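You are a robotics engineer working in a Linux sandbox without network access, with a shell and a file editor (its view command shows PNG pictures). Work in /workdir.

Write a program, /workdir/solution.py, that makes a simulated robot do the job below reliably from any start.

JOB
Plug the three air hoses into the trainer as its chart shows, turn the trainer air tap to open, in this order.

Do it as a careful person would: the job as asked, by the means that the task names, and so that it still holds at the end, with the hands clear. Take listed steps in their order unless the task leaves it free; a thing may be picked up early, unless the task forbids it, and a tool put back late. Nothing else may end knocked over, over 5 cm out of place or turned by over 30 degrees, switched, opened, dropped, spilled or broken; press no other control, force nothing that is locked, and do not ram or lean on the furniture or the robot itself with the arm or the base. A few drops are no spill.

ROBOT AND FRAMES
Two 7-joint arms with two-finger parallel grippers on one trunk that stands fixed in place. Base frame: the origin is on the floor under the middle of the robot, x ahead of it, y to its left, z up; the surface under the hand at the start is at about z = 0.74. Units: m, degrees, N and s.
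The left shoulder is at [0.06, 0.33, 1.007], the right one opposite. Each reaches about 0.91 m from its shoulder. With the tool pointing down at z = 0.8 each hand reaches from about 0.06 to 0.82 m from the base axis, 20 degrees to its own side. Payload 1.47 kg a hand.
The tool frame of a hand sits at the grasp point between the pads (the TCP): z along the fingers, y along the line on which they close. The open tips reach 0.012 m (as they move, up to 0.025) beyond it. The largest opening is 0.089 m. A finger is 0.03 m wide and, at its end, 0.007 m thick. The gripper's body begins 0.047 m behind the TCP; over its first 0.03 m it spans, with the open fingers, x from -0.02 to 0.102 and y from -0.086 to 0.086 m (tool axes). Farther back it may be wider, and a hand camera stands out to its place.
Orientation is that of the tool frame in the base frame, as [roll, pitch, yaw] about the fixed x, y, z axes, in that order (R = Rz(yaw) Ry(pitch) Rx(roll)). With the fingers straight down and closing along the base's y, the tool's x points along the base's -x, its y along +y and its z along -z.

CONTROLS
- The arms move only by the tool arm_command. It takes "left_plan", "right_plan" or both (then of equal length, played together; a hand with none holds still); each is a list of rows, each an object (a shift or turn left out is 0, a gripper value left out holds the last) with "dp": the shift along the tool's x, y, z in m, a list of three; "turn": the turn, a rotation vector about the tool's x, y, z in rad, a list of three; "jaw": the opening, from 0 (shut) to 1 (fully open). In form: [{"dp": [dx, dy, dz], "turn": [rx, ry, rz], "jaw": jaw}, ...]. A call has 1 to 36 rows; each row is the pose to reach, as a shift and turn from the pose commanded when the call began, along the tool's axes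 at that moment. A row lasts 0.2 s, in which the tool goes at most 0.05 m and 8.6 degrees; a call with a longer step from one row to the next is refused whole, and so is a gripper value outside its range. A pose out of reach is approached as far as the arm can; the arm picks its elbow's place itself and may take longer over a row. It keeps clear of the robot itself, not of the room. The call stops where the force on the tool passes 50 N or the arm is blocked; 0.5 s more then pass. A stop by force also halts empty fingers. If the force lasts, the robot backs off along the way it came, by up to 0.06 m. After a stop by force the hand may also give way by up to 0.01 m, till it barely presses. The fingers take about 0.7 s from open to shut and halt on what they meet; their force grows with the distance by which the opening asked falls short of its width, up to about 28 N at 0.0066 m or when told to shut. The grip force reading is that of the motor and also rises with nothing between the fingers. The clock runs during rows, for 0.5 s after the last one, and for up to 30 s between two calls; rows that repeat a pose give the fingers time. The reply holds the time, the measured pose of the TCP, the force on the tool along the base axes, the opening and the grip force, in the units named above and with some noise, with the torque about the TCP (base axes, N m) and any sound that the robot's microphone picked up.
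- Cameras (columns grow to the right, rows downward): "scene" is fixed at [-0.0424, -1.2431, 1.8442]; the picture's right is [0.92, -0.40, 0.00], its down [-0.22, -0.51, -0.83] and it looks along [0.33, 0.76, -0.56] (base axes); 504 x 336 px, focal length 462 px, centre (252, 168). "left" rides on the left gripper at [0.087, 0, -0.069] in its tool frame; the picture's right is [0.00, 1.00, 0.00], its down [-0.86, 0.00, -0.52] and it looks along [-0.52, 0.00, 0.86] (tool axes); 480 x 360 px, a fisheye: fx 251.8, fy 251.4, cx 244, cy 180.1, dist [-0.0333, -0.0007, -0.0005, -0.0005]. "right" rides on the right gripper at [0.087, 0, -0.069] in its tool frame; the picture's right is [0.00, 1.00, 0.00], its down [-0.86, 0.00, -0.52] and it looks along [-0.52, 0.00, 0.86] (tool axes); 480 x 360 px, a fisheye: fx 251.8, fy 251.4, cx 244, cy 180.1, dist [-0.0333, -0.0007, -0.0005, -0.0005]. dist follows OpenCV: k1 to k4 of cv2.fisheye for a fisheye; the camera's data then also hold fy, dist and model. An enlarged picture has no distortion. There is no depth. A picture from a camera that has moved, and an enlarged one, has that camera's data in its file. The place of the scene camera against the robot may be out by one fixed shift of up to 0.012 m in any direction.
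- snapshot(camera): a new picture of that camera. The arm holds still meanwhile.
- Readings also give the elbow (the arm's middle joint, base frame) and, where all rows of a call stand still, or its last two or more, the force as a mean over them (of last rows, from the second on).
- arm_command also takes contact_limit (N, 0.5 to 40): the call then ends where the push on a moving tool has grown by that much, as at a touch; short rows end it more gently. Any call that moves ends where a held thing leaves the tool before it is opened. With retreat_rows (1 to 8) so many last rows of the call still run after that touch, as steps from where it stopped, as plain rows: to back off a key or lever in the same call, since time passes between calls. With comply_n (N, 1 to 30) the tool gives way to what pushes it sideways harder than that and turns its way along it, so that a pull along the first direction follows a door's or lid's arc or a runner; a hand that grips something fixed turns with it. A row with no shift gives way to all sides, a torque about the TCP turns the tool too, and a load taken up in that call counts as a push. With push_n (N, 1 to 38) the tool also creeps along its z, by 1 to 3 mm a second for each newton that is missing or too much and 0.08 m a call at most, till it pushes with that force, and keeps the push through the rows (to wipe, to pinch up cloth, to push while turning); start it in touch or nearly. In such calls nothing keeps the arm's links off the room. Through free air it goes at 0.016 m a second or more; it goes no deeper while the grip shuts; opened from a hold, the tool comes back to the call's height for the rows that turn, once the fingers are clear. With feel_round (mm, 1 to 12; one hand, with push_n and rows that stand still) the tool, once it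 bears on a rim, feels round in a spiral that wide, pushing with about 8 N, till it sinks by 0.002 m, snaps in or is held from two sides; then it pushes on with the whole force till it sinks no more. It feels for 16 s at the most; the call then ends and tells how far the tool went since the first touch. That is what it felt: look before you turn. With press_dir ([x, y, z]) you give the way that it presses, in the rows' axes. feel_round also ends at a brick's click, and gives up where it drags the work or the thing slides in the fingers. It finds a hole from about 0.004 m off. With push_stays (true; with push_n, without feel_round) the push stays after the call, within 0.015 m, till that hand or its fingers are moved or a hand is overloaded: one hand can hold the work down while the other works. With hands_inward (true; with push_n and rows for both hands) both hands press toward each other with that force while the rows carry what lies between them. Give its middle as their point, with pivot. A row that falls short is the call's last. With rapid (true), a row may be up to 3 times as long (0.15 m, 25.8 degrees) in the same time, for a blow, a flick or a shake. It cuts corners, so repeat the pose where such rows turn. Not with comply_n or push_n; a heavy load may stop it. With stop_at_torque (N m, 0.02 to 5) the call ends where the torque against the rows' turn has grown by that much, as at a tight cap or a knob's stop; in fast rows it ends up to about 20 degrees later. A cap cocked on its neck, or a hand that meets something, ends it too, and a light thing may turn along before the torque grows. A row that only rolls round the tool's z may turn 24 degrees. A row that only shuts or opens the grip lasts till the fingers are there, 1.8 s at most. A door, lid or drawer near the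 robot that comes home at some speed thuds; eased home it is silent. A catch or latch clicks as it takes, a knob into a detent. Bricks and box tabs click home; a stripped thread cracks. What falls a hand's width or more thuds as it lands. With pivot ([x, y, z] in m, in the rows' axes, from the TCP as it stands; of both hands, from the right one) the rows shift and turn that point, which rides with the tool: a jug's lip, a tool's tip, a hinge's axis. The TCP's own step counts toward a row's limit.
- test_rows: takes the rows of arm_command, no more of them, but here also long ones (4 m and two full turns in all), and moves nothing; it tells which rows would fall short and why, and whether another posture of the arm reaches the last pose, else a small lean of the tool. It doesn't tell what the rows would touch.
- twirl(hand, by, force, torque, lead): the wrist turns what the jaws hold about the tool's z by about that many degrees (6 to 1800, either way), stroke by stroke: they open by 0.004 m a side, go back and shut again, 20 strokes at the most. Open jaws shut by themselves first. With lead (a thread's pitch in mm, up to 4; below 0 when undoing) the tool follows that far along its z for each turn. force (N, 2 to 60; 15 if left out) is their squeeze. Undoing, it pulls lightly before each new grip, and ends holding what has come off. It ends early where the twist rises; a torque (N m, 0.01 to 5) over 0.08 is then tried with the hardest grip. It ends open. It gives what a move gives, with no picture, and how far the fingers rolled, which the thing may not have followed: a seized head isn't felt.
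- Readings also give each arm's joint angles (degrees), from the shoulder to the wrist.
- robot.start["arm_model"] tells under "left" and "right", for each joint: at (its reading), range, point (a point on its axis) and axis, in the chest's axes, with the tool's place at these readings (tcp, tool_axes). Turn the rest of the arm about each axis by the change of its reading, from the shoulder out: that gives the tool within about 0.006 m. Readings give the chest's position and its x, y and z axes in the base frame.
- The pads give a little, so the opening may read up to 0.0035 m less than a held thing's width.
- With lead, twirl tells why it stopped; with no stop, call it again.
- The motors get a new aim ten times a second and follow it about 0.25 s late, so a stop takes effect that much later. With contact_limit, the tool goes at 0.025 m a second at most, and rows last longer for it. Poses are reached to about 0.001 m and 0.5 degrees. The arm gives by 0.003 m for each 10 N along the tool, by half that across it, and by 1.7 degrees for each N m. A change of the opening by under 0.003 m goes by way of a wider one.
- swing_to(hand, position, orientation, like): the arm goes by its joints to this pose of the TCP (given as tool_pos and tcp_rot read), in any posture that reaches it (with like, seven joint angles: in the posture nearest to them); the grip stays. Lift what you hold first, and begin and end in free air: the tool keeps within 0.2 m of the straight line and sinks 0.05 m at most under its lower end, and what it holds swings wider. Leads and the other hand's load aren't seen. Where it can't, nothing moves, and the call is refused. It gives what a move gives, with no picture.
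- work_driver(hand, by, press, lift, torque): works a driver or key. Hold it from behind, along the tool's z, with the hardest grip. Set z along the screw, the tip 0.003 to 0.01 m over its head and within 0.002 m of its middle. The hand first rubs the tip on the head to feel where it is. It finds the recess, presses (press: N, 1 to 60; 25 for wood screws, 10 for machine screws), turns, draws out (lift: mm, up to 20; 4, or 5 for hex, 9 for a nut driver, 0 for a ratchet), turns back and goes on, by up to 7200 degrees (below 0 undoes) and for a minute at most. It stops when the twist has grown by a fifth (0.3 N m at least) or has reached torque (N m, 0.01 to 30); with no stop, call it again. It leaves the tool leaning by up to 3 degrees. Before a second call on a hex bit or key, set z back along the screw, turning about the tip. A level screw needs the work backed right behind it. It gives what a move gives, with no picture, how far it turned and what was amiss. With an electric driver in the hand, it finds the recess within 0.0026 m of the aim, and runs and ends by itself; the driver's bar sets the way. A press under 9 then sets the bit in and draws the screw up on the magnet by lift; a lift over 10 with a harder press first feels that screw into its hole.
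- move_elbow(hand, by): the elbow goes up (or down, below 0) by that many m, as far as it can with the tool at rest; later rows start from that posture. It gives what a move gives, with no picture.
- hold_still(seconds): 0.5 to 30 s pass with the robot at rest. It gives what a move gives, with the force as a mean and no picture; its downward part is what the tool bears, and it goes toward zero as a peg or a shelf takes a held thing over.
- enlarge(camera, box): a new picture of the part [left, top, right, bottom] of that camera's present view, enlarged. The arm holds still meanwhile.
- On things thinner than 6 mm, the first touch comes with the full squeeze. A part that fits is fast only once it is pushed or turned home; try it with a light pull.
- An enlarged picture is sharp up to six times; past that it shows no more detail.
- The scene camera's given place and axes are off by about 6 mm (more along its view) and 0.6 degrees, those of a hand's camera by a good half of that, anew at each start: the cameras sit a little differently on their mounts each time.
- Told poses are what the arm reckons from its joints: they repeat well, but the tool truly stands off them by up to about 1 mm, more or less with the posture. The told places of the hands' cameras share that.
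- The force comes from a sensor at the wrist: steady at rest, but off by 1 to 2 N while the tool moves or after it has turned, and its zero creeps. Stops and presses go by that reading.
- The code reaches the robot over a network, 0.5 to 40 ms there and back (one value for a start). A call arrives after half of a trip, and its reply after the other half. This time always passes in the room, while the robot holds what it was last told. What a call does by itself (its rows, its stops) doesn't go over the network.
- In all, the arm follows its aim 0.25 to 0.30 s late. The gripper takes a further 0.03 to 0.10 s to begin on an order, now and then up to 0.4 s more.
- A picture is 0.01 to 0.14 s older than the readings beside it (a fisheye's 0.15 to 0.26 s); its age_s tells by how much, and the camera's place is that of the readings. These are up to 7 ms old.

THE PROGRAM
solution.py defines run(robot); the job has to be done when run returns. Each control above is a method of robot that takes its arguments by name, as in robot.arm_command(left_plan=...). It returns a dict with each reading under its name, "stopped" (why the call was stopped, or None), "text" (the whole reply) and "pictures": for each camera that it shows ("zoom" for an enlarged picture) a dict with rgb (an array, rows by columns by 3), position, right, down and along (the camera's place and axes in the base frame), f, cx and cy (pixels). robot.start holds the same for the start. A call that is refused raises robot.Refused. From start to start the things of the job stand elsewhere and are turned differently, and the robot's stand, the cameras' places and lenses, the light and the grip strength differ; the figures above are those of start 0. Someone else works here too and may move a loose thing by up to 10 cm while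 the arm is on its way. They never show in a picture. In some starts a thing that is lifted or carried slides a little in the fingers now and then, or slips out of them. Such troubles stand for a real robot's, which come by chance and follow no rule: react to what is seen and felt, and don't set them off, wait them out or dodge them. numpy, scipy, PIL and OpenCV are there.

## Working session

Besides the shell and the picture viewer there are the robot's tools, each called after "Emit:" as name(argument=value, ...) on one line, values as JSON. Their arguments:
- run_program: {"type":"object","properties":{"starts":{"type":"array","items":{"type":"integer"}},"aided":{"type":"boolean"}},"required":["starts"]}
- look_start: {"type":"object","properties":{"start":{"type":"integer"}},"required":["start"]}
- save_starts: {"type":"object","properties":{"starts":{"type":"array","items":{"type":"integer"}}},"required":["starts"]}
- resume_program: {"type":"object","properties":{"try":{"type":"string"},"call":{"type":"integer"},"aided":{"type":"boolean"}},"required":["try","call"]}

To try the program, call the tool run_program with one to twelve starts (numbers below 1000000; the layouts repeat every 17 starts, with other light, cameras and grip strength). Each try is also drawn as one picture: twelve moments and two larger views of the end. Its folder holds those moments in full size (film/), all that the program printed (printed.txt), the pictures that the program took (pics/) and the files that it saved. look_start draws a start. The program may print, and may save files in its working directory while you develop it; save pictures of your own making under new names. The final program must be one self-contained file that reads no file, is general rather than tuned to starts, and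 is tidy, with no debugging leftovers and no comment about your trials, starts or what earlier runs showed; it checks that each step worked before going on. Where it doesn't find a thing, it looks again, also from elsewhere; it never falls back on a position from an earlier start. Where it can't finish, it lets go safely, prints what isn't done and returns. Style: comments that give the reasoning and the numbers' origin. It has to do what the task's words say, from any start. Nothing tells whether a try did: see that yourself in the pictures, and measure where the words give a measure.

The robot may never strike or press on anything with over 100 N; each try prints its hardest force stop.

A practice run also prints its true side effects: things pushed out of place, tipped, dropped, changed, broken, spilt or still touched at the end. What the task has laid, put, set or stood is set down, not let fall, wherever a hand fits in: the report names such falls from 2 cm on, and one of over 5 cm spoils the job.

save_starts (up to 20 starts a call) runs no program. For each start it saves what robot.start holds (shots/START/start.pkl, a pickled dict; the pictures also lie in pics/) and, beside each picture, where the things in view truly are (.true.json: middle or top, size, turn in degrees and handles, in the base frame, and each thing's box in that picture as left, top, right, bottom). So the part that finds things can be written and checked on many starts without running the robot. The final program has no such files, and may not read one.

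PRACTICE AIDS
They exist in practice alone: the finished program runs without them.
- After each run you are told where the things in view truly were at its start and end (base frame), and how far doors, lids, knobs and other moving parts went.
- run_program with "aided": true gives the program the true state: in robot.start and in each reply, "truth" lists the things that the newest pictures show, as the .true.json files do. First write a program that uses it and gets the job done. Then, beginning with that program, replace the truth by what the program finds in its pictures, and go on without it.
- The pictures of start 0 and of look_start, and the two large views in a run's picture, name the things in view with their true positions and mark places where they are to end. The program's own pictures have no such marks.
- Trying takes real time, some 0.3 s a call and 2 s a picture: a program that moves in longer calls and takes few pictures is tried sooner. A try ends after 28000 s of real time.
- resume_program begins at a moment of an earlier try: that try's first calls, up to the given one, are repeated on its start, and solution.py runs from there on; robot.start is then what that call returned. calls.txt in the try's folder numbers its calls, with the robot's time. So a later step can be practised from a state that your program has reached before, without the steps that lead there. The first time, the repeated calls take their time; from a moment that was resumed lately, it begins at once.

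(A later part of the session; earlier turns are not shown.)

```bash
cd /workdir && ls && wc -l src/*.py && cat mk.sh && cat src/p1.py
```

```text
ba0.py
ba1.py
lg.py
lib0.py
mk.sh
mont.py
ov.py
pics
runs
shots
solution.py
src
start0
t.py
t1.py
t2.py
t3.py
t4.py
t5.py
t6.py
t7.py
t8.py
v
   33 src/dbg.py
   30 src/dbg2.py
  552 src/p1.py
  124 src/p2.py
  377 src/p3.py
   33 src/x1.py
    6 src/x2.py
 1155 total
#!/bin/bash
cd /workdir
if [ "$1" = final ]; then cat src/p[0-9].py > solution.py; else cat src/p[0-9].py src/dbg.py src/dbg2.py "$@" > solution.py; fi
python3 -c "import solution" && wc -l solution.py
"""Plug the three air hoses into the trainer as its chart shows, then open the air tap.

The trainer is found by its six blue port rings, which, together with the fingertips,
also calibrate both hand cameras. Each hose is taken by both plugs at once, so that it
falls into a loop and no loose end is shoved about. A plug is measured on the table,
again in the fingers and once more in its port. The tap is turned last.

Units are metres, degrees and newtons. Every frame here has x ahead, y left and z up:
  hand     origin between the fingertips, fingers along -z, camera behind (at -x)
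  plug     origin on the front face of its coloured body, metal stem along +x
  trainer  origin on the table under the valve's middle port, x into the front face
  camera   x along the view, y to the picture's right, z to its bottom
"""
import collections
import contextlib
import functools
import itertools

import cv2
import numpy as np
from scipy import ndimage
from scipy.optimize import least_squares
from scipy.spatial import cKDTree
from scipy.spatial.transform import Rotation

# ---- The robot, from its description -------------------------------------------------
TABLE_Z = 0.74                      # first guess only; the port rings give the real height
PARK_JOINTS = [8, -37, -13, 136, -8, 81, -156]     # either arm: elbow up and a little outward
MAX_OPENING = 0.089
TIP_BEYOND_TCP = 0.025              # holds for openings of up to about 0.04
TOOL_AXES = np.diag([-1.0, 1.0, -1.0])      # the tool's axes in the hand frame
FINGER_HALF_WIDTH = 0.016
FINGER_THICKNESS = 0.007

# ---- The trainer, measured in calibrated pictures (trainer frame) ---------------------
PORT_NAMES = ("OUT", "4", "1", "2", "A", "B")       # left to right, as on the chart
PORTS = np.array([[0.0, y, 0.042] for y in (0.168, 0.055, 0.0, -0.055, -0.155, -0.255)])
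RING_RADII = (0.006, 0.0095)
TAP_TOP = np.array([0.040, 0.205, 0.100])           # middle of the red bar's top face
TAP_SIZE = np.array([0.040, 0.010, 0.012])
TRAINER_BOXES = np.array([                          # lowest and highest corner
    [[-0.003, -0.297, 0.0], [0.090, 0.272, 0.014]],     # base plate
    [[0.000, 0.135, 0.0], [0.064, 0.255, 0.076]],       # supply
    [[-0.006, 0.198, 0.02], [0.000, 0.242, 0.066]],     # its gauge
    [[0.020, 0.185, 0.0], [0.060, 0.225, 0.101]],       # its tap
    [[0.000, -0.085, 0.0], [0.064, 0.085, 0.076]],      # valve
    [[0.028, -0.065, 0.0], [0.056, 0.065, 0.096]],      # its button and silencers
    [[0.000, -0.280, 0.0], [0.064, -0.130, 0.076]],     # cylinder block
    [[0.024, -0.300, 0.0], [0.058, -0.130, 0.110]],     # cylinder and rod
])

# ---- The hoses, measured in the same way (plug frame) --------------------------------
COLOURS = ("red", "yellow", "blue")
HOSE_LENGTH = 0.43                  # between the two ferrules
HOSE_RADIUS = 0.002
PLUG_HALF = 0.0074                  # the body is an octagon, 14.8 mm across its flats
BODY_LENGTH = 0.027
STEM_LENGTH = 0.014
FERRULE_END = -0.0362

# ---- How the work is done (heights are above the table) ------------------------------
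CLEAR_HEIGHT = 0.13                 # fingertips this high pass over the whole trainer
CARRY_HEIGHT = 0.054                # a plug's axis this high just passes over a plugged hose
CARRY_DISTANCE = 0.08               # a hand this far from the face passes the seated plugs
GRIP_BEHIND = 0.022                 # fingers this far behind the body's front miss the face by 6 mm
OVER_HOSE = 0.0052                  # fingertips this high close over a loose hose without pinching it


# ======================================================================================
# Geometry
# ======================================================================================
class Pose:
    """A place and three turns: yaw about z, tilt (nose up), lean (top to the right)."""

    def __init__(self, pos, yaw=0.0, tilt=0.0, lean=0.0):
        self.pos = np.array(pos, float)
        self.yaw, self.tilt, self.lean = yaw, tilt, lean
        self.values = np.r_[self.pos, yaw, tilt, lean]
        self.rot = Rotation.from_euler("ZYX", [yaw, -tilt, lean], degrees=True).as_matrix()

    @staticmethod
    def of(values):
        return Pose(values[:3], *values[3:])

    @staticmethod
    def from_matrix(pos, rot, near_yaw=0.0):
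        yaw, pitch, lean = Rotation.from_matrix(rot).as_euler("ZYX", degrees=True)
        return Pose(pos, wrapped(yaw, near_yaw), -pitch, lean)

    def out(self, points):
        """Points of this frame, given in the outer one."""
        return np.asarray(points) @ self.rot.T + self.pos

    def into(self, points):
        """Points of the outer frame, given in this one."""
        return (np.asarray(points) - self.pos) @ self.rot

    def __matmul__(self, other):
        return Pose.from_matrix(self.out(other.pos), self.rot @ other.rot, self.yaw + other.yaw)

    def inverse(self):
        return Pose.from_matrix(-self.pos @ self.rot, self.rot.T, -self.yaw)

    def ahead(self, distance):
        return self @ Pose([distance, 0, 0])

    def at_height(self, z):
        return Pose([*self.pos[:2], z], self.yaw, self.tilt, self.lean)


def wrapped(angle, near=0.0):
    """The same direction, within half a turn of another angle."""
    return (angle - near + 180.0) % 360.0 - 180.0 + near


def distance(a, b):
    return np.linalg.norm(np.subtract(a, b), axis=-1)


def grid(xs, ys, z):
    x, y = np.meshgrid(xs, ys, indexing="ij")
    return np.stack([x, y, np.full_like(x, z, dtype=float)], axis=-1)


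def box_corners(low, high):
    return np.array(list(itertools.product(*zip(low, high))))


def lathe(profile, sides):
    """Corners of a faceted solid round the x axis, from (x, radius) pairs; a flat is on top."""
    angles = (np.arange(sides) + 0.5) * 2 * np.pi / sides
    return np.array([[x, r * np.cos(a), r * np.sin(a)] for x, r in profile for a in angles])


PLUG_BODY = lathe([(0, 0.008), (0.0022 - BODY_LENGTH, 0.008), (-BODY_LENGTH, 0.0065)], 8)
PLUG_FERRULE = lathe([(-BODY_LENGTH, 0.0041), (FERRULE_END, 0.0031)], 16)
PLUG_STEM = lathe([(0, 0.003), (STEM_LENGTH, 0.003)], 16)
HOSE_ROOT = lathe([(FERRULE_END, HOSE_RADIUS)], 16)
PLUG_FOOTPRINT = np.array([[x, y, 0] for x in np.arange(FERRULE_END, STEM_LENGTH, 0.002)
                           for y in ((-0.006, 0, 0.006) if -BODY_LENGTH < x < 0 else (0,))])


# ======================================================================================
# Seeing
# ======================================================================================
class View:
    """A hand camera's picture. Its place is reckoned from the hand's reading and the
    calibrated mount, so what it shows is in the very frame in which that hand moves."""

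    def __init__(self, picture, hand):
        self.lens = picture
        self.hand = hand
        self.hand_pose = hand.pose
        self.rgb = cv2.GaussianBlur((picture["rgb"] * hand.balance).astype(np.float32), (0, 0), 0.7)

    @property
    def camera(self):
        return self.hand_pose @ self.hand.mount

    def project(self, points, mount=None):
        camera = self.camera if mount is None else self.hand_pose @ mount
        return lens_pixels(self.lens, camera.into(points))

    def scale(self, point):
        """Pixels per metre at a point."""
        return self.lens["f"] / self.camera.into(point)[0]

    def on_plane(self, pixel, point, normal):
        """Where the ray of a pixel of an enlarged picture meets a plane."""
        camera, lens = self.camera, self.lens
        ray = camera.rot @ [lens["f"], pixel[0] - lens["cx"], pixel[1] - lens["cy"]]
        return camera.pos + ray * np.dot(point - camera.pos, normal) / np.dot(ray, normal)

    def channels(self, colour):
        """The channel that this colour leaves bright and the one that it leaves dark."""
        r, g, b = cv2.split(self.rgb)
        return {"red": (r, np.maximum(g, b)), "yellow": (np.minimum(r, g), b), "blue": (b, r)}[colour]

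    def chroma(self, colour):
        """Linear in the pixel values, so blur doesn't shift its edges."""
        return np.subtract(*self.channels(colour))

    def purity(self, colour):
        """About 0.75 on a hose of this colour, in light or shade, and under 0.25 on the table."""
        high, low = self.channels(colour)
        return (high - low) / (high + 12.0)     # the 12 keeps grain in the dark from counting


def lens_pixels(lens, points):
    """Pixels of points given in the camera frame."""
    depth, across = points[..., :1], points[..., 1:]
    if lens.get("model") == "fisheye":
        radius = np.linalg.norm(across, axis=-1, keepdims=True) + 1e-9
        angle = np.arctan2(radius, depth)
        flat = across / radius * angle * np.polyval([*lens["dist"][::-1], 1.0], angle ** 2)
    else:
        flat = across / np.maximum(depth, 1e-3)
    return flat * [lens["f"], lens.get("fy", lens["f"])] + [lens["cx"], lens["cy"]]


def sample(image, pixels, mode="constant"):
    return ndimage.map_coordinates(image, [pixels[..., 1], pixels[..., 0]], order=1, mode=mode)


def silhouette(view, pose, corners, spacing=0.001):
    """Outline of a convex solid: points in its own frame, outward normals in the picture."""
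    pixels = view.project(pose.out(corners))
    order = cv2.convexHull(pixels.astype(np.float32), returnPoints=False).ravel()
    points, normals = [], []
    for a, b in zip(order, np.roll(order, -1)):
        side = pixels[b] - pixels[a]
        length = np.linalg.norm(side)
        count = round(length / (spacing * view.scale(pose.pos)))
        for k in range(count):
            points.append(corners[a] + (corners[b] - corners[a]) * (k + 0.5) / count)
            normals.append([side[1] / length, -side[0] / length])
    return np.reshape(points, (-1, 3)), np.reshape(normals, (-1, 2))


def covered(view, pose, corners, points, margin):
    """Which points appear inside a convex solid's outline, by at least a margin."""
    hull = cv2.convexHull(view.project(pose.out(corners)).astype(np.float32))
    inside = [cv2.pointPolygonTest(hull, tuple(p), True) for p in view.project(pose.out(points))]
    return np.array(inside) > margin * view.scale(pose.pos)


def edge_offsets(image, pixels, normals, reach):
    """How far along each normal the image falls most steeply, and a weight for that edge."""
    steps = np.arange(-reach - 1, reach + 1.01, 0.25)
    profiles = sample(image, pixels[:, None] + normals[:, None] * steps[:, None], "nearest")
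    fall = -ndimage.gaussian_filter1d(profiles, 4, axis=1, order=1, mode="nearest")
    strength = fall.max(axis=1)
    return steps[fall.argmax(axis=1)], np.clip(strength / (np.median(strength) + 1e-9), 0, 1)


def rough_shift(image, pixels, normals, reach, band):
    """The shift of an outline that leaves the image high just inside it and low just outside."""
    steps = np.arange(-reach, reach + 1e-6, band / 2)
    shifts = grid(steps, steps, 0).reshape(-1, 1, 3)[..., :2]
    soft = cv2.GaussianBlur(image, (0, 0), band / 2)
    contrast = (sample(soft, pixels + shifts - band * normals, "nearest")
                - sample(soft, pixels + shifts + band * normals, "nearest"))
    # The root makes many weak edges count for more than a few strong ones.
    return shifts[np.cbrt(contrast).mean(axis=1).argmax(), 0]


def match_outline(image, pixels, normals, reach, band):
    """The shift in pixels that lays an outline on the image's edges, or None if none does."""
    shift = rough_shift(image, pixels, normals, reach, band)
    offsets, weights = edge_offsets(image, pixels + shift, normals, 1.5 * band)
    # The third unknown lets the outline swell, as blur and a wrong distance make it do.
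    terms = np.c_[normals, np.ones(len(normals))]
    found = least_squares(lambda x: weights * (terms @ x - offsets), np.zeros(3), loss="cauchy").x
    agree = np.abs(terms @ found - offsets) < max(1.0, 0.3 * band)
    return shift + found[:2] if agree.mean() > 0.6 else None


def blueness(view):
    """Sets the port rings off from the grey blocks and from the duller navy valve alike."""
    return view.rgb[..., 2] - view.rgb[..., :2].mean(axis=-1)


def ring_contrast(view, places):
    """How well a port ring that faces the robot shows at each place."""
    image = blueness(view)
    middle = sample(image, view.project(places))
    contrasts = []
    for spoke in lathe([(0, np.mean(RING_RADII))], 12):
        beyond = sample(image, view.project(places + 1.7 * spoke), "nearest")
        contrasts.append(sample(image, view.project(places + spoke)) - np.maximum(beyond, middle))
    # A ring stands out nearly all the way round, which no hose or plug does.
    return np.sort(contrasts, axis=0)[2].clip(0)


def find_trainer(views):
    """The trainer's pose to a centimetre, from its row of rings, or None."""
    cell = 0.002
    places = grid(np.arange(0.3, 0.85, cell), np.arange(-0.6, 0.6, cell), TABLE_Z + PORTS[0, 2])
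    rings = np.max([ring_contrast(view, places) for view in views], axis=0)
    rings = ndimage.gaussian_filter(np.sqrt(ndimage.maximum_filter(rings, 5)), 1.0)
    best_total, best = 0.0, None
    for yaw in np.arange(-25, 25.1, 0.5):
        cells = Pose([0, 0, 0], yaw).out(PORTS)[:, :2] / cell
        votes = np.array([ndimage.shift(rings, -c, order=0) for c in cells])
        i, j = np.unravel_index(votes.sum(axis=0).argmax(), rings.shape)
        if votes[:, i, j].sum() > best_total:
            best_total = votes[:, i, j].sum()
            # Four rings of the unevenly spaced row fix which is which.
            enough = np.sum(votes[:, i, j] > max(1.8, 0.4 * votes[:, i, j].max())) >= 4
            best = Pose([*places[i, j, :2], TABLE_Z], yaw) if enough else None
    return best


def find_ring(view, port, reach):
    """The pixel of the middle of a port's ring, or None."""
    middle, scale = view.project(port.pos), view.scale(port.pos)
    border = 1.3 * RING_RADII[1] * scale
    if scale < 0 or np.any(middle < border) or np.any(middle > np.array(view.rgb.shape[1::-1]) - border):
        return None
    (inner, inward), (outer, outward) = (
        silhouette(view, port, lathe([(0, radius)], 24)) for radius in RING_RADII)
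    shift = match_outline(blueness(view), view.project(port.out(np.r_[inner, outer])),
                          np.r_[-inward, outward], reach * scale, 0.0012 * scale)
    return None if shift is None else middle + shift


def read_chart(view, trainer):
    """For each colour the two ports that the chart joins with it, or None.

    The chart draws the ports side by side in the trainer's order, and a coloured line
    drops from each. A level cut just under them meets all six lines, two of a colour.
    """
    cell = 0.001
    # The board stands 0.17 m behind the face; its lean and exact place don't matter.
    places = grid(np.arange(0.12, 0.36, 2 * cell), np.arange(0.3, -0.3, -cell), 0.17)[..., ::-1]
    pixels = view.project(trainer.out(places))
    masks = {colour: sample(view.purity(colour), pixels) > 0.35 for colour in COLOURS}
    votes = collections.Counter()
    for row in range(len(places)):
        lines = sorted((run.start, run.stop - run.start, colour) for colour in COLOURS
                       for run, in ndimage.find_objects(ndimage.label(masks[colour][row])[0])
                       if (run.stop - run.start) * cell > 0.002)
        order = tuple(colour for _, width, colour in lines if width * cell < 0.02)
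        if len(order) == len(lines) and all(order.count(colour) == 2 for colour in COLOURS):
            votes[order] += 1
    for order, count in votes.items():
        if count >= max(5, 0.8 * votes.total()):
            return {colour: [i for i in range(6) if order[i] == colour] for colour in COLOURS}
    return None


def find_tap(view, trainer):
    """The middle of the tap's red bar and its direction, from straight above, or None."""
    places = trainer.out(TAP_TOP + grid(*[np.arange(-0.035, 0.035, 0.0005)] * 2, 0))
    labels, count = ndimage.label(sample(view.purity("red"), view.project(places)) > 0.35)
    if count == 0:
        return None
    points = places[labels == 1 + np.bincount(labels.ravel())[1:].argmax()]
    if len(points) * 0.0005 ** 2 < 0.5 * TAP_SIZE[0] * TAP_SIZE[1]:
        return None
    along = np.linalg.eigh(np.cov(points.T))[1][:, -1]
    return Pose(points.mean(axis=0), np.degrees(np.arctan2(along[1], along[0])))


def plug_outline(view, pose, held):
    """Where a plug's colour ends: at its body's border and where a metal end hides it."""
    points, normals = silhouette(view, pose, PLUG_BODY)
    if held:    # the pads hide the flanks
        ends = (points[:, 0] > -1e-6) | (points[:, 0] < 1e-6 - BODY_LENGTH)
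        points, normals = points[ends], normals[ends]
    seen_from = pose.into(view.camera.pos)[0]
    if -BODY_LENGTH < seen_from < 0:
        return points, normals
    metal = PLUG_STEM if seen_from > 0 else PLUG_FERRULE
    cut, cut_normals = silhouette(view, pose, metal)
    shown = ~covered(view, pose, metal, points, -0.0005)
    cutting = covered(view, pose, PLUG_BODY, cut, 0.0005)
    points, normals = np.r_[points[shown], cut[cutting]], np.r_[normals[shown], -cut_normals[cutting]]
    if seen_from < 2 * FERRULE_END:     # from behind, the hose's first millimetre tells the tilt
        root, root_normals = silhouette(view, pose, HOSE_ROOT, 0.0004)
        upper = root[:, 2] > 0.7 * HOSE_RADIUS
        points, normals = np.r_[points, root[upper]], np.r_[normals, root_normals[upper]]
    return points, normals


def fit_plug(views, colour, frame, guess, spread, held=False):
    """Fit a plug's pose, given in a frame, to its outline in enlarged pictures.

    spread tells how far each of the six values may be from the guess. Returns the pose
    and the share of the outline that lies on an edge.
    """
    images = [(view.purity(colour), view.chroma(colour)) for view in views]
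    spread = np.array(spread)

    def posed(change):
        return Pose.of(guess.values + change * spread)

    def misses(change, edges):
        pose = frame @ posed(change)
        return np.concatenate([
            np.sum((view.project(pose.out(points)) - targets) * normals, axis=1) / scale
            for view, scale, points, normals, targets in edges])

    change = np.zeros(6)
    for search, reach in ((0.009, 0.003), (0, 0.002), (0, 0.001), (0, 0.0006)):
        pose = frame @ posed(change)
        edges, weights = [], []
        for view, (purity, chroma) in zip(views, images):
            scale = view.scale(pose.pos)
            points, normals = plug_outline(view, pose, held)
            pixels = view.project(pose.out(points))
            if search:
                whole, outward = plug_outline(view, pose, False)
                pixels += rough_shift(purity, view.project(pose.out(whole)), outward,
                                      search * scale, 0.001 * scale)
            offsets, weight = edge_offsets(chroma, pixels, normals, reach * scale)
            targets = pixels + normals * offsets[:, None]
            edges.append((view, scale, points, normals, targets))
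            # An edge counts only if it has the plug's colour on its inner side.
            weights.extend(weight * (sample(purity, targets - 0.0008 * scale * normals) > 0.3))
        weights = np.array(weights)
        noise = 0.15 * reach
        change = least_squares(lambda c: np.r_[softened(weights * misses(c, edges) / noise), c], change).x
    return posed(change), np.mean((np.abs(misses(change, edges)) < 0.0004) & (weights > 0.2))


def softened(misses):
    """Residuals whose squares grow only slowly beyond 1, so that stray edges hardly count."""
    return np.sign(misses) * np.sqrt(np.log1p(misses ** 2))


def find_bodies(purity, cell):
    """Plug bodies in a top-down map of one colour: (score, middle in cells, yaw) of each."""
    mask = ndimage.binary_closing(purity > 0.38, iterations=2)
    # Only a plug is 9 mm thick; a hose is half of that.
    size = round(0.009 / cell) | 1
    disc = cv2.getStructuringElement(cv2.MORPH_ELLIPSE, (size, size))
    labels, count = ndimage.label(ndimage.binary_opening(mask, disc))
    soft = ndimage.gaussian_filter(purity.clip(0, 0.5), 0.001 / cell)
    body = grid([-0.012, 0.012], [-0.005, 0, 0.005], 0)
    flanks = grid([-0.01, 0, 0.01], [-0.011, 0.011], 0)
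    hose = grid(np.arange(-0.042, -0.026, 0.002), [0.0], 0)     # leaves straight, at the back
    yaws = np.arange(-180, 180, 2.0)
    found = []
    for label in range(1, count + 1):
        cells = np.argwhere(labels == label)
        if not 150e-6 < len(cells) * cell ** 2 < 1100e-6:       # 415 mm2 from straight above
            continue
        middle = cells.mean(axis=0)
        scores = []
        for yaw in yaws:
            turn = Pose([*middle, 0], yaw)
            on_body, on_flanks, on_hose = (
                sample(soft, turn.out(part / cell)[..., 1::-1]).mean() for part in (body, flanks, hose))
            scores.append(on_body - on_flanks + on_hose)
        found.append((max(scores), middle, yaws[np.argmax(scores)]))
    return found


def map_hose(view, trainer, colour, filled_ports):
    """What a picture shows of a hose on the table: its loose plugs as (score, pose), and its points."""
    cell = 0.001
    # The table top as far as a hose can lie on it, seen from straight above.
    places = grid(np.arange(-0.32, 0.07, cell), np.arange(-0.56, 0.56, cell), PLUG_HALF)
    image = view.purity(colour)
    # The trainer has parts in all three colours, and plugs in their ports aren't loose.
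    for low, high in [*TRAINER_BOXES[1:], *seated_boxes(filled_ports)]:
        outline = view.project(trainer.out(box_corners(low - 0.002, high + 0.002)))
        cv2.fillConvexPoly(image, cv2.convexHull(outline.clip(-9999, 9999).astype(np.int32)), 0.0)
    purity = sample(image, view.project(trainer.out(places)))
    plugs = [(score, (trainer @ Pose(places[0, 0] + [*middle * cell, 0], yaw)).ahead(BODY_LENGTH / 2))
             for score, middle, yaw in find_bodies(purity, cell)]
    # From afar a thin hose is paled by blur, so it is told by how it stands out.
    hose = (ndimage.white_tophat(purity, 25) > 0.13) & (purity > 0.2)
    return plugs, trainer.out(places[hose])


def map_table(views, trainer, filled_ports):
    """For each colour its loose plugs, clearest first, and all points of that colour."""
    plugs, points = {}, {}
    for colour in COLOURS:
        found, parts = zip(*(map_hose(view, trainer, colour, filled_ports) for view in views))
        plugs[colour], points[colour] = [], np.concatenate(parts)
        for _, plug in sorted(sum(found, []), key=lambda item: -item[0]):
            if all(distance(plug.pos, other.pos) > 0.04 for other in plugs[colour]):
                plugs[colour].append(plug)
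    return plugs, points


# ======================================================================================
# Choosing a grip
# ======================================================================================
Grip = collections.namedtuple("Grip", "cost pose width opening kind")


def gripper_hull(opening):
    """Points on the fingers, their knuckles, the gripper's body and the camera (hand frame)."""
    finger = np.array([(0, 0), (FINGER_THICKNESS, 0), (0.009, 0.018), (0.015, 0.018),
                       (0.017, 0.045), (0.029, 0.055), (0.038, 0.060)]) + [opening / 2, 0]
    outline = np.r_[finger, [(0.062, 0.068), (0.072, 0.074), (0.072, 0.085), (0.05, 0.1), (0.05, 0.15)]]
    edge = np.linspace(outline[:-1], outline[1:], 4, endpoint=False).reshape(-1, 2)
    sides = [[x * FINGER_HALF_WIDTH, side * y, z] for x in (-1, 0, 1) for side in (-1, 1) for y, z in edge]
    return np.r_[sides, box_corners([-0.11, -0.025, 0.075], [-0.07, 0.025, 0.13])]


def clearance(points, boxes):
    """How far the points keep from the boxes; below zero if one is inside."""
    return np.maximum(boxes[:, :1] - points, points - boxes[:, 1:]).max(axis=2).min()


def seated_boxes(ports):
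    corners = np.array([[FERRULE_END, -PLUG_HALF, -PLUG_HALF], [0, PLUG_HALF, PLUG_HALF]])
    return PORTS[ports][:, None] + corners


def loop_points(ports):
    """Where a hose will hang once it is plugged: half an ellipse, give or take 15 mm."""
    left, right = PORTS[ports, 1]
    across = (left - right) / 2
    out = 2 * HOSE_LENGTH / np.pi - across      # its length is about pi times the mean radius
    return np.array([[FERRULE_END - (out + play) * np.sin(a), right + across + (across + play) * np.cos(a), 0]
                     for a in np.linspace(0, np.pi, 100) for play in (-0.015, 0, 0.015)])


def fit_to_insert(held):
    """Whether a plug, given in the hand frame, sits in the fingers well enough to be pushed home."""
    slope = np.tan(np.radians(held.tilt))
    depth = held.pos[2] - slope * BODY_LENGTH / 2
    # The blocks reach 34 mm above the ports, and the fingers lean toward them by the plug's tilt.
    gap = held.pos[0] - FINGER_HALF_WIDTH - max(0.0, 0.034 * slope)
    return depth > 0.001 and gap > 0.0005 and held.pos[0] < GRIP_BEHIND + 0.009 and abs(held.tilt) < 15


def plan_grip(plug, trainer, boxes, lying, raised, failed=()):
    """The least awkward way to take a plug from the table, or None if the hand fits nowhere.

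    lying and raised are points of other hoses: those flat on the table and those that may
    be at any height. Close to the trainer the hand must lean away from it, and under
    another hose it must take the plug by one end.
    """
    level = Pose([*plug.pos[:2], trainer.pos[2]], plug.yaw)
    lying, raised = (near[np.abs(near[:, :2]).max(axis=1) < 0.08] for near in map(level.into, (lying, raised)))
    on_top = lying[np.all(np.abs(lying[:, :2] + [BODY_LENGTH / 2, 0]) < [0.011, 0.004], axis=1)]
    if len(on_top) > 10:
        raised = np.r_[raised, lying[distance(lying, on_top.mean(axis=0)) < 0.04]]
    height = max(PLUG_HALF, plug.ahead(-BODY_LENGTH / 2).pos[2] - trainer.pos[2])
    grips = []
    for shift, lean, gap, low in itertools.product(
            (-0.023, -0.014, -0.006, 0, 0.004, 0.014, 0.024, 0.032, 0.04), range(-25, 26, 5),
            (0.0045, 0.0025), (0.0012, OVER_HOSE)):
        middle = shift - GRIP_BEHIND
        on_body = -BODY_LENGTH - FINGER_HALF_WIDTH < middle < FINGER_HALF_WIDTH
        width = 2 * PLUG_HALF if on_body else 0.007     # stem and ferrule are 6 and 8 mm thick
        reach, turn = width / 2 + gap + FINGER_THICKNESS, np.radians(lean)
        # The lower finger's outer edge stays at the height low; that decides how deep the grip is.
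        depth = min(0.005, (height - low - reach * abs(np.sin(turn))) / np.cos(turn))
        if depth < (-0.001 if on_body else 0.002):
            continue
        lying_under, raised_under = (
            p[np.all(np.abs(p[:, :2] - [middle, 0]) < [FINGER_HALF_WIDTH + 0.002, reach + 0.002], axis=1)]
            for p in (lying, raised))
        tip_heights = height - depth / np.cos(turn) + lying_under[:, 1] * np.tan(turn)
        # A point stands for a square millimetre of hose under a finger.
        in_the_way = np.sum(tip_heights < OVER_HOSE - 0.0005) + 2 * len(raised_under)
        cost = (abs(lean) / 10 + abs(shift) / 0.012 + 200 * (0.005 - depth) + 150 * (0.0045 - gap)
                + 3 * (not fit_to_insert(Pose([-middle, 0, depth]))) + np.sqrt(in_the_way))
        grips.append((cost + 4 * failed.count((shift, lean)), shift, lean, width, gap, depth))
    for cost, shift, lean, width, gap, depth in sorted(grips):
        pose = level @ Pose([shift - GRIP_BEHIND, 0, height], lean=lean) @ Pose([0, 0, -depth])
        if clearance(trainer.into(pose.out(gripper_hull(width + 2 * gap))), boxes) > 0.002:
            return Grip(cost, pose, width, width + 2 * gap, (shift, lean))
    return None
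```

```bash
cd /workdir && cat src/p2.py
```

```text
# ======================================================================================
# Moving
# ======================================================================================
class Trouble(Exception):
    """A step didn't work. The job may still be saved by looking again."""


class Hand:
    """One arm with its gripper and its camera."""

    def __init__(self, robot, name):
        self.robot, self.name = robot, name
        self.side = 1 if name == "left" else -1
        self.pose = Pose([0, 0, 0])
        self.read(robot.start)
        self.lens = lens = robot.start["pictures"][name]
        axes = np.transpose([lens["along"], lens["right"], lens["down"]])
        self.mount = self.pose.inverse() @ Pose.from_matrix(lens["position"], axes)
        # The table fills most of what lies ahead, and its pale beige tells the colour cast.
        self.balance = np.ones(3)
        view = View(lens, self)
        pixels = view.project(grid(np.arange(0.3, 0.6, 0.01), np.arange(-0.3, 0.4, 0.01), TABLE_Z))
        table = np.array([np.median(sample(part, pixels)) for part in cv2.split(view.rgb)]) + 1
        self.balance = table[0] / table * [1.0, 0.95, 0.85]
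        self.trainer = None     # where the trainer is by this arm's reckoning
        self.held = None        # the pose of the plug in the fingers, in the hand frame

    def read(self, reply):
        tool = Rotation.from_euler("xyz", reply[f"{self.name}_tcp_rot"], degrees=True).as_matrix()
        tips = reply[f"{self.name}_tool_pos"] + TIP_BEYOND_TCP * tool[:, 2]
        self.pose = Pose.from_matrix(tips, tool @ TOOL_AXES, self.pose.yaw)
        self.opening = reply[f"{self.name}_width"]
        self.force = np.array(reply[f"{self.name}_wrist_force"])
        self.joints = np.array(reply[f"{self.name}_joint angles"])

    def row(self, goal, opening):
        change = self.pose.inverse() @ goal
        tcp = np.array([0, 0, TIP_BEYOND_TCP])
        row = {"dp": (TOOL_AXES @ (change.out(tcp) - tcp)).tolist(),
               "turn": (TOOL_AXES @ Rotation.from_matrix(change.rot).as_rotvec()).tolist()}
        return row if opening is None else {**row, "jaw": opening / MAX_OPENING}

    def go(self, goal, **options):
        travel({self: goal}, **options)

    def set_opening(self, opening):
        drive({self: self.pose}, opening=opening, rest=3)

    def rise(self, height=CLEAR_HEIGHT):
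        if self.pose.pos[2] < TABLE_Z + height - 0.01:
            self.go(self.pose.at_height(TABLE_Z + height))

    def park(self):
        """High up and to its own side, where it leaves the other hand room and light."""
        self.rise()
        place = Pose([0.35, 0.38 * self.side, TABLE_Z + 0.28], 25 * self.side)
        drive({self: place})
        # The elbow wanders in straight moves, until it is in the way; a swing sets it back.
        if np.abs(self.joints - PARK_JOINTS).max() > 20:
            angles = Rotation.from_matrix(place.rot @ TOOL_AXES).as_euler("xyz", degrees=True)
            with contextlib.suppress(self.robot.Refused):
                self.read(self.robot.swing_to(
                    hand=self.name, position=place.out([0, 0, TIP_BEYOND_TCP]).tolist(),
                    orientation=angles.tolist(), like=PARK_JOINTS))

    def facing(self, point, span, yaw, tilt, lean=0.0):
        """The hand pose whose camera looks straight at a point from a distance."""
        camera = Pose([0, 0, 0], yaw, tilt, lean) @ self.mount
        return Pose(point - camera.out([span, 0, 0]), yaw, tilt, lean)

    def above(self, point, yaw):
        """The hand pose whose camera is straight above a point, with the fingers out of the way."""
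        turn = Pose([0, 0, 0], yaw, -15)
        return Pose(point - turn.out(self.mount.pos), yaw, turn.tilt).at_height(TABLE_Z + CLEAR_HEIGHT)

    def settle(self):
        """A picture is up to 0.26 s older than its readings, so the arm must have come to rest."""
        self.read(self.robot.hold_still(seconds=0.6))

    def look(self, point, radius):
        """An enlarged picture of what lies within a radius of a point."""
        self.settle()
        seen = (self.pose @ self.mount).into(point)
        size = np.array(self.lens["rgb"].shape[1::-1])
        # Half a box of 40 px is the sixfold enlargement beyond which no detail is gained.
        half = int(np.clip(self.lens["f"] * radius / np.linalg.norm(seen), 40, size.min() / 2))
        u, v = np.clip(lens_pixels(self.lens, seen), half, size - half).astype(int).tolist()
        reply = self.robot.enlarge(camera=self.name, box=[u - half, v - half, u + half, v + half])
        return View(reply["pictures"]["zoom"], self)

    def look_wide(self):
        self.settle()
        return View(self.robot.snapshot(camera=self.name)["pictures"][self.name], self)


def drive(goals, opening=None, step=0.035, turn_step=7.5, rest=1, **options):
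    """Move one hand, or both in step, straight to their goals. Returns the last reply."""
    robot = next(iter(goals)).robot
    changes = [goal.values - hand.pose.values for hand, goal in goals.items()]
    # A row may turn by 8.6 degrees, and 20 rows of 7.5 stay short of half a turn.
    count = 1 + int(max(max(np.linalg.norm(c[:3]) / step, np.abs(c[3:]).sum() / turn_step) for c in changes))
    for remaining in range(count, 0, -20):
        plans = {}
        for hand, goal in goals.items():
            path = np.linspace(hand.pose.values, goal.values, remaining + 1)[1:21]
            rows = [hand.row(Pose.of(values), opening) for values in path]
            plans[f"{hand.name}_plan"] = rows + rows[-1:] * rest
        reply = robot.arm_command(**plans, **options)
        for hand in goals:
            hand.read(reply)
        if reply["stopped"]:
            break
    return reply


def travel(goals, **options):
    """Move through free air and make sure that the hands got there."""
    stopped = drive(goals, **options)["stopped"]
    for hand, goal in goals.items():
        miss = np.abs(goal.values - hand.pose.values)
        if miss[:3].max() > 0.012 or miss[3:].max() > 6:
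            raise Trouble(f"the {hand.name} hand didn't get to {goal.pos.round(3)} ({stopped})")
```

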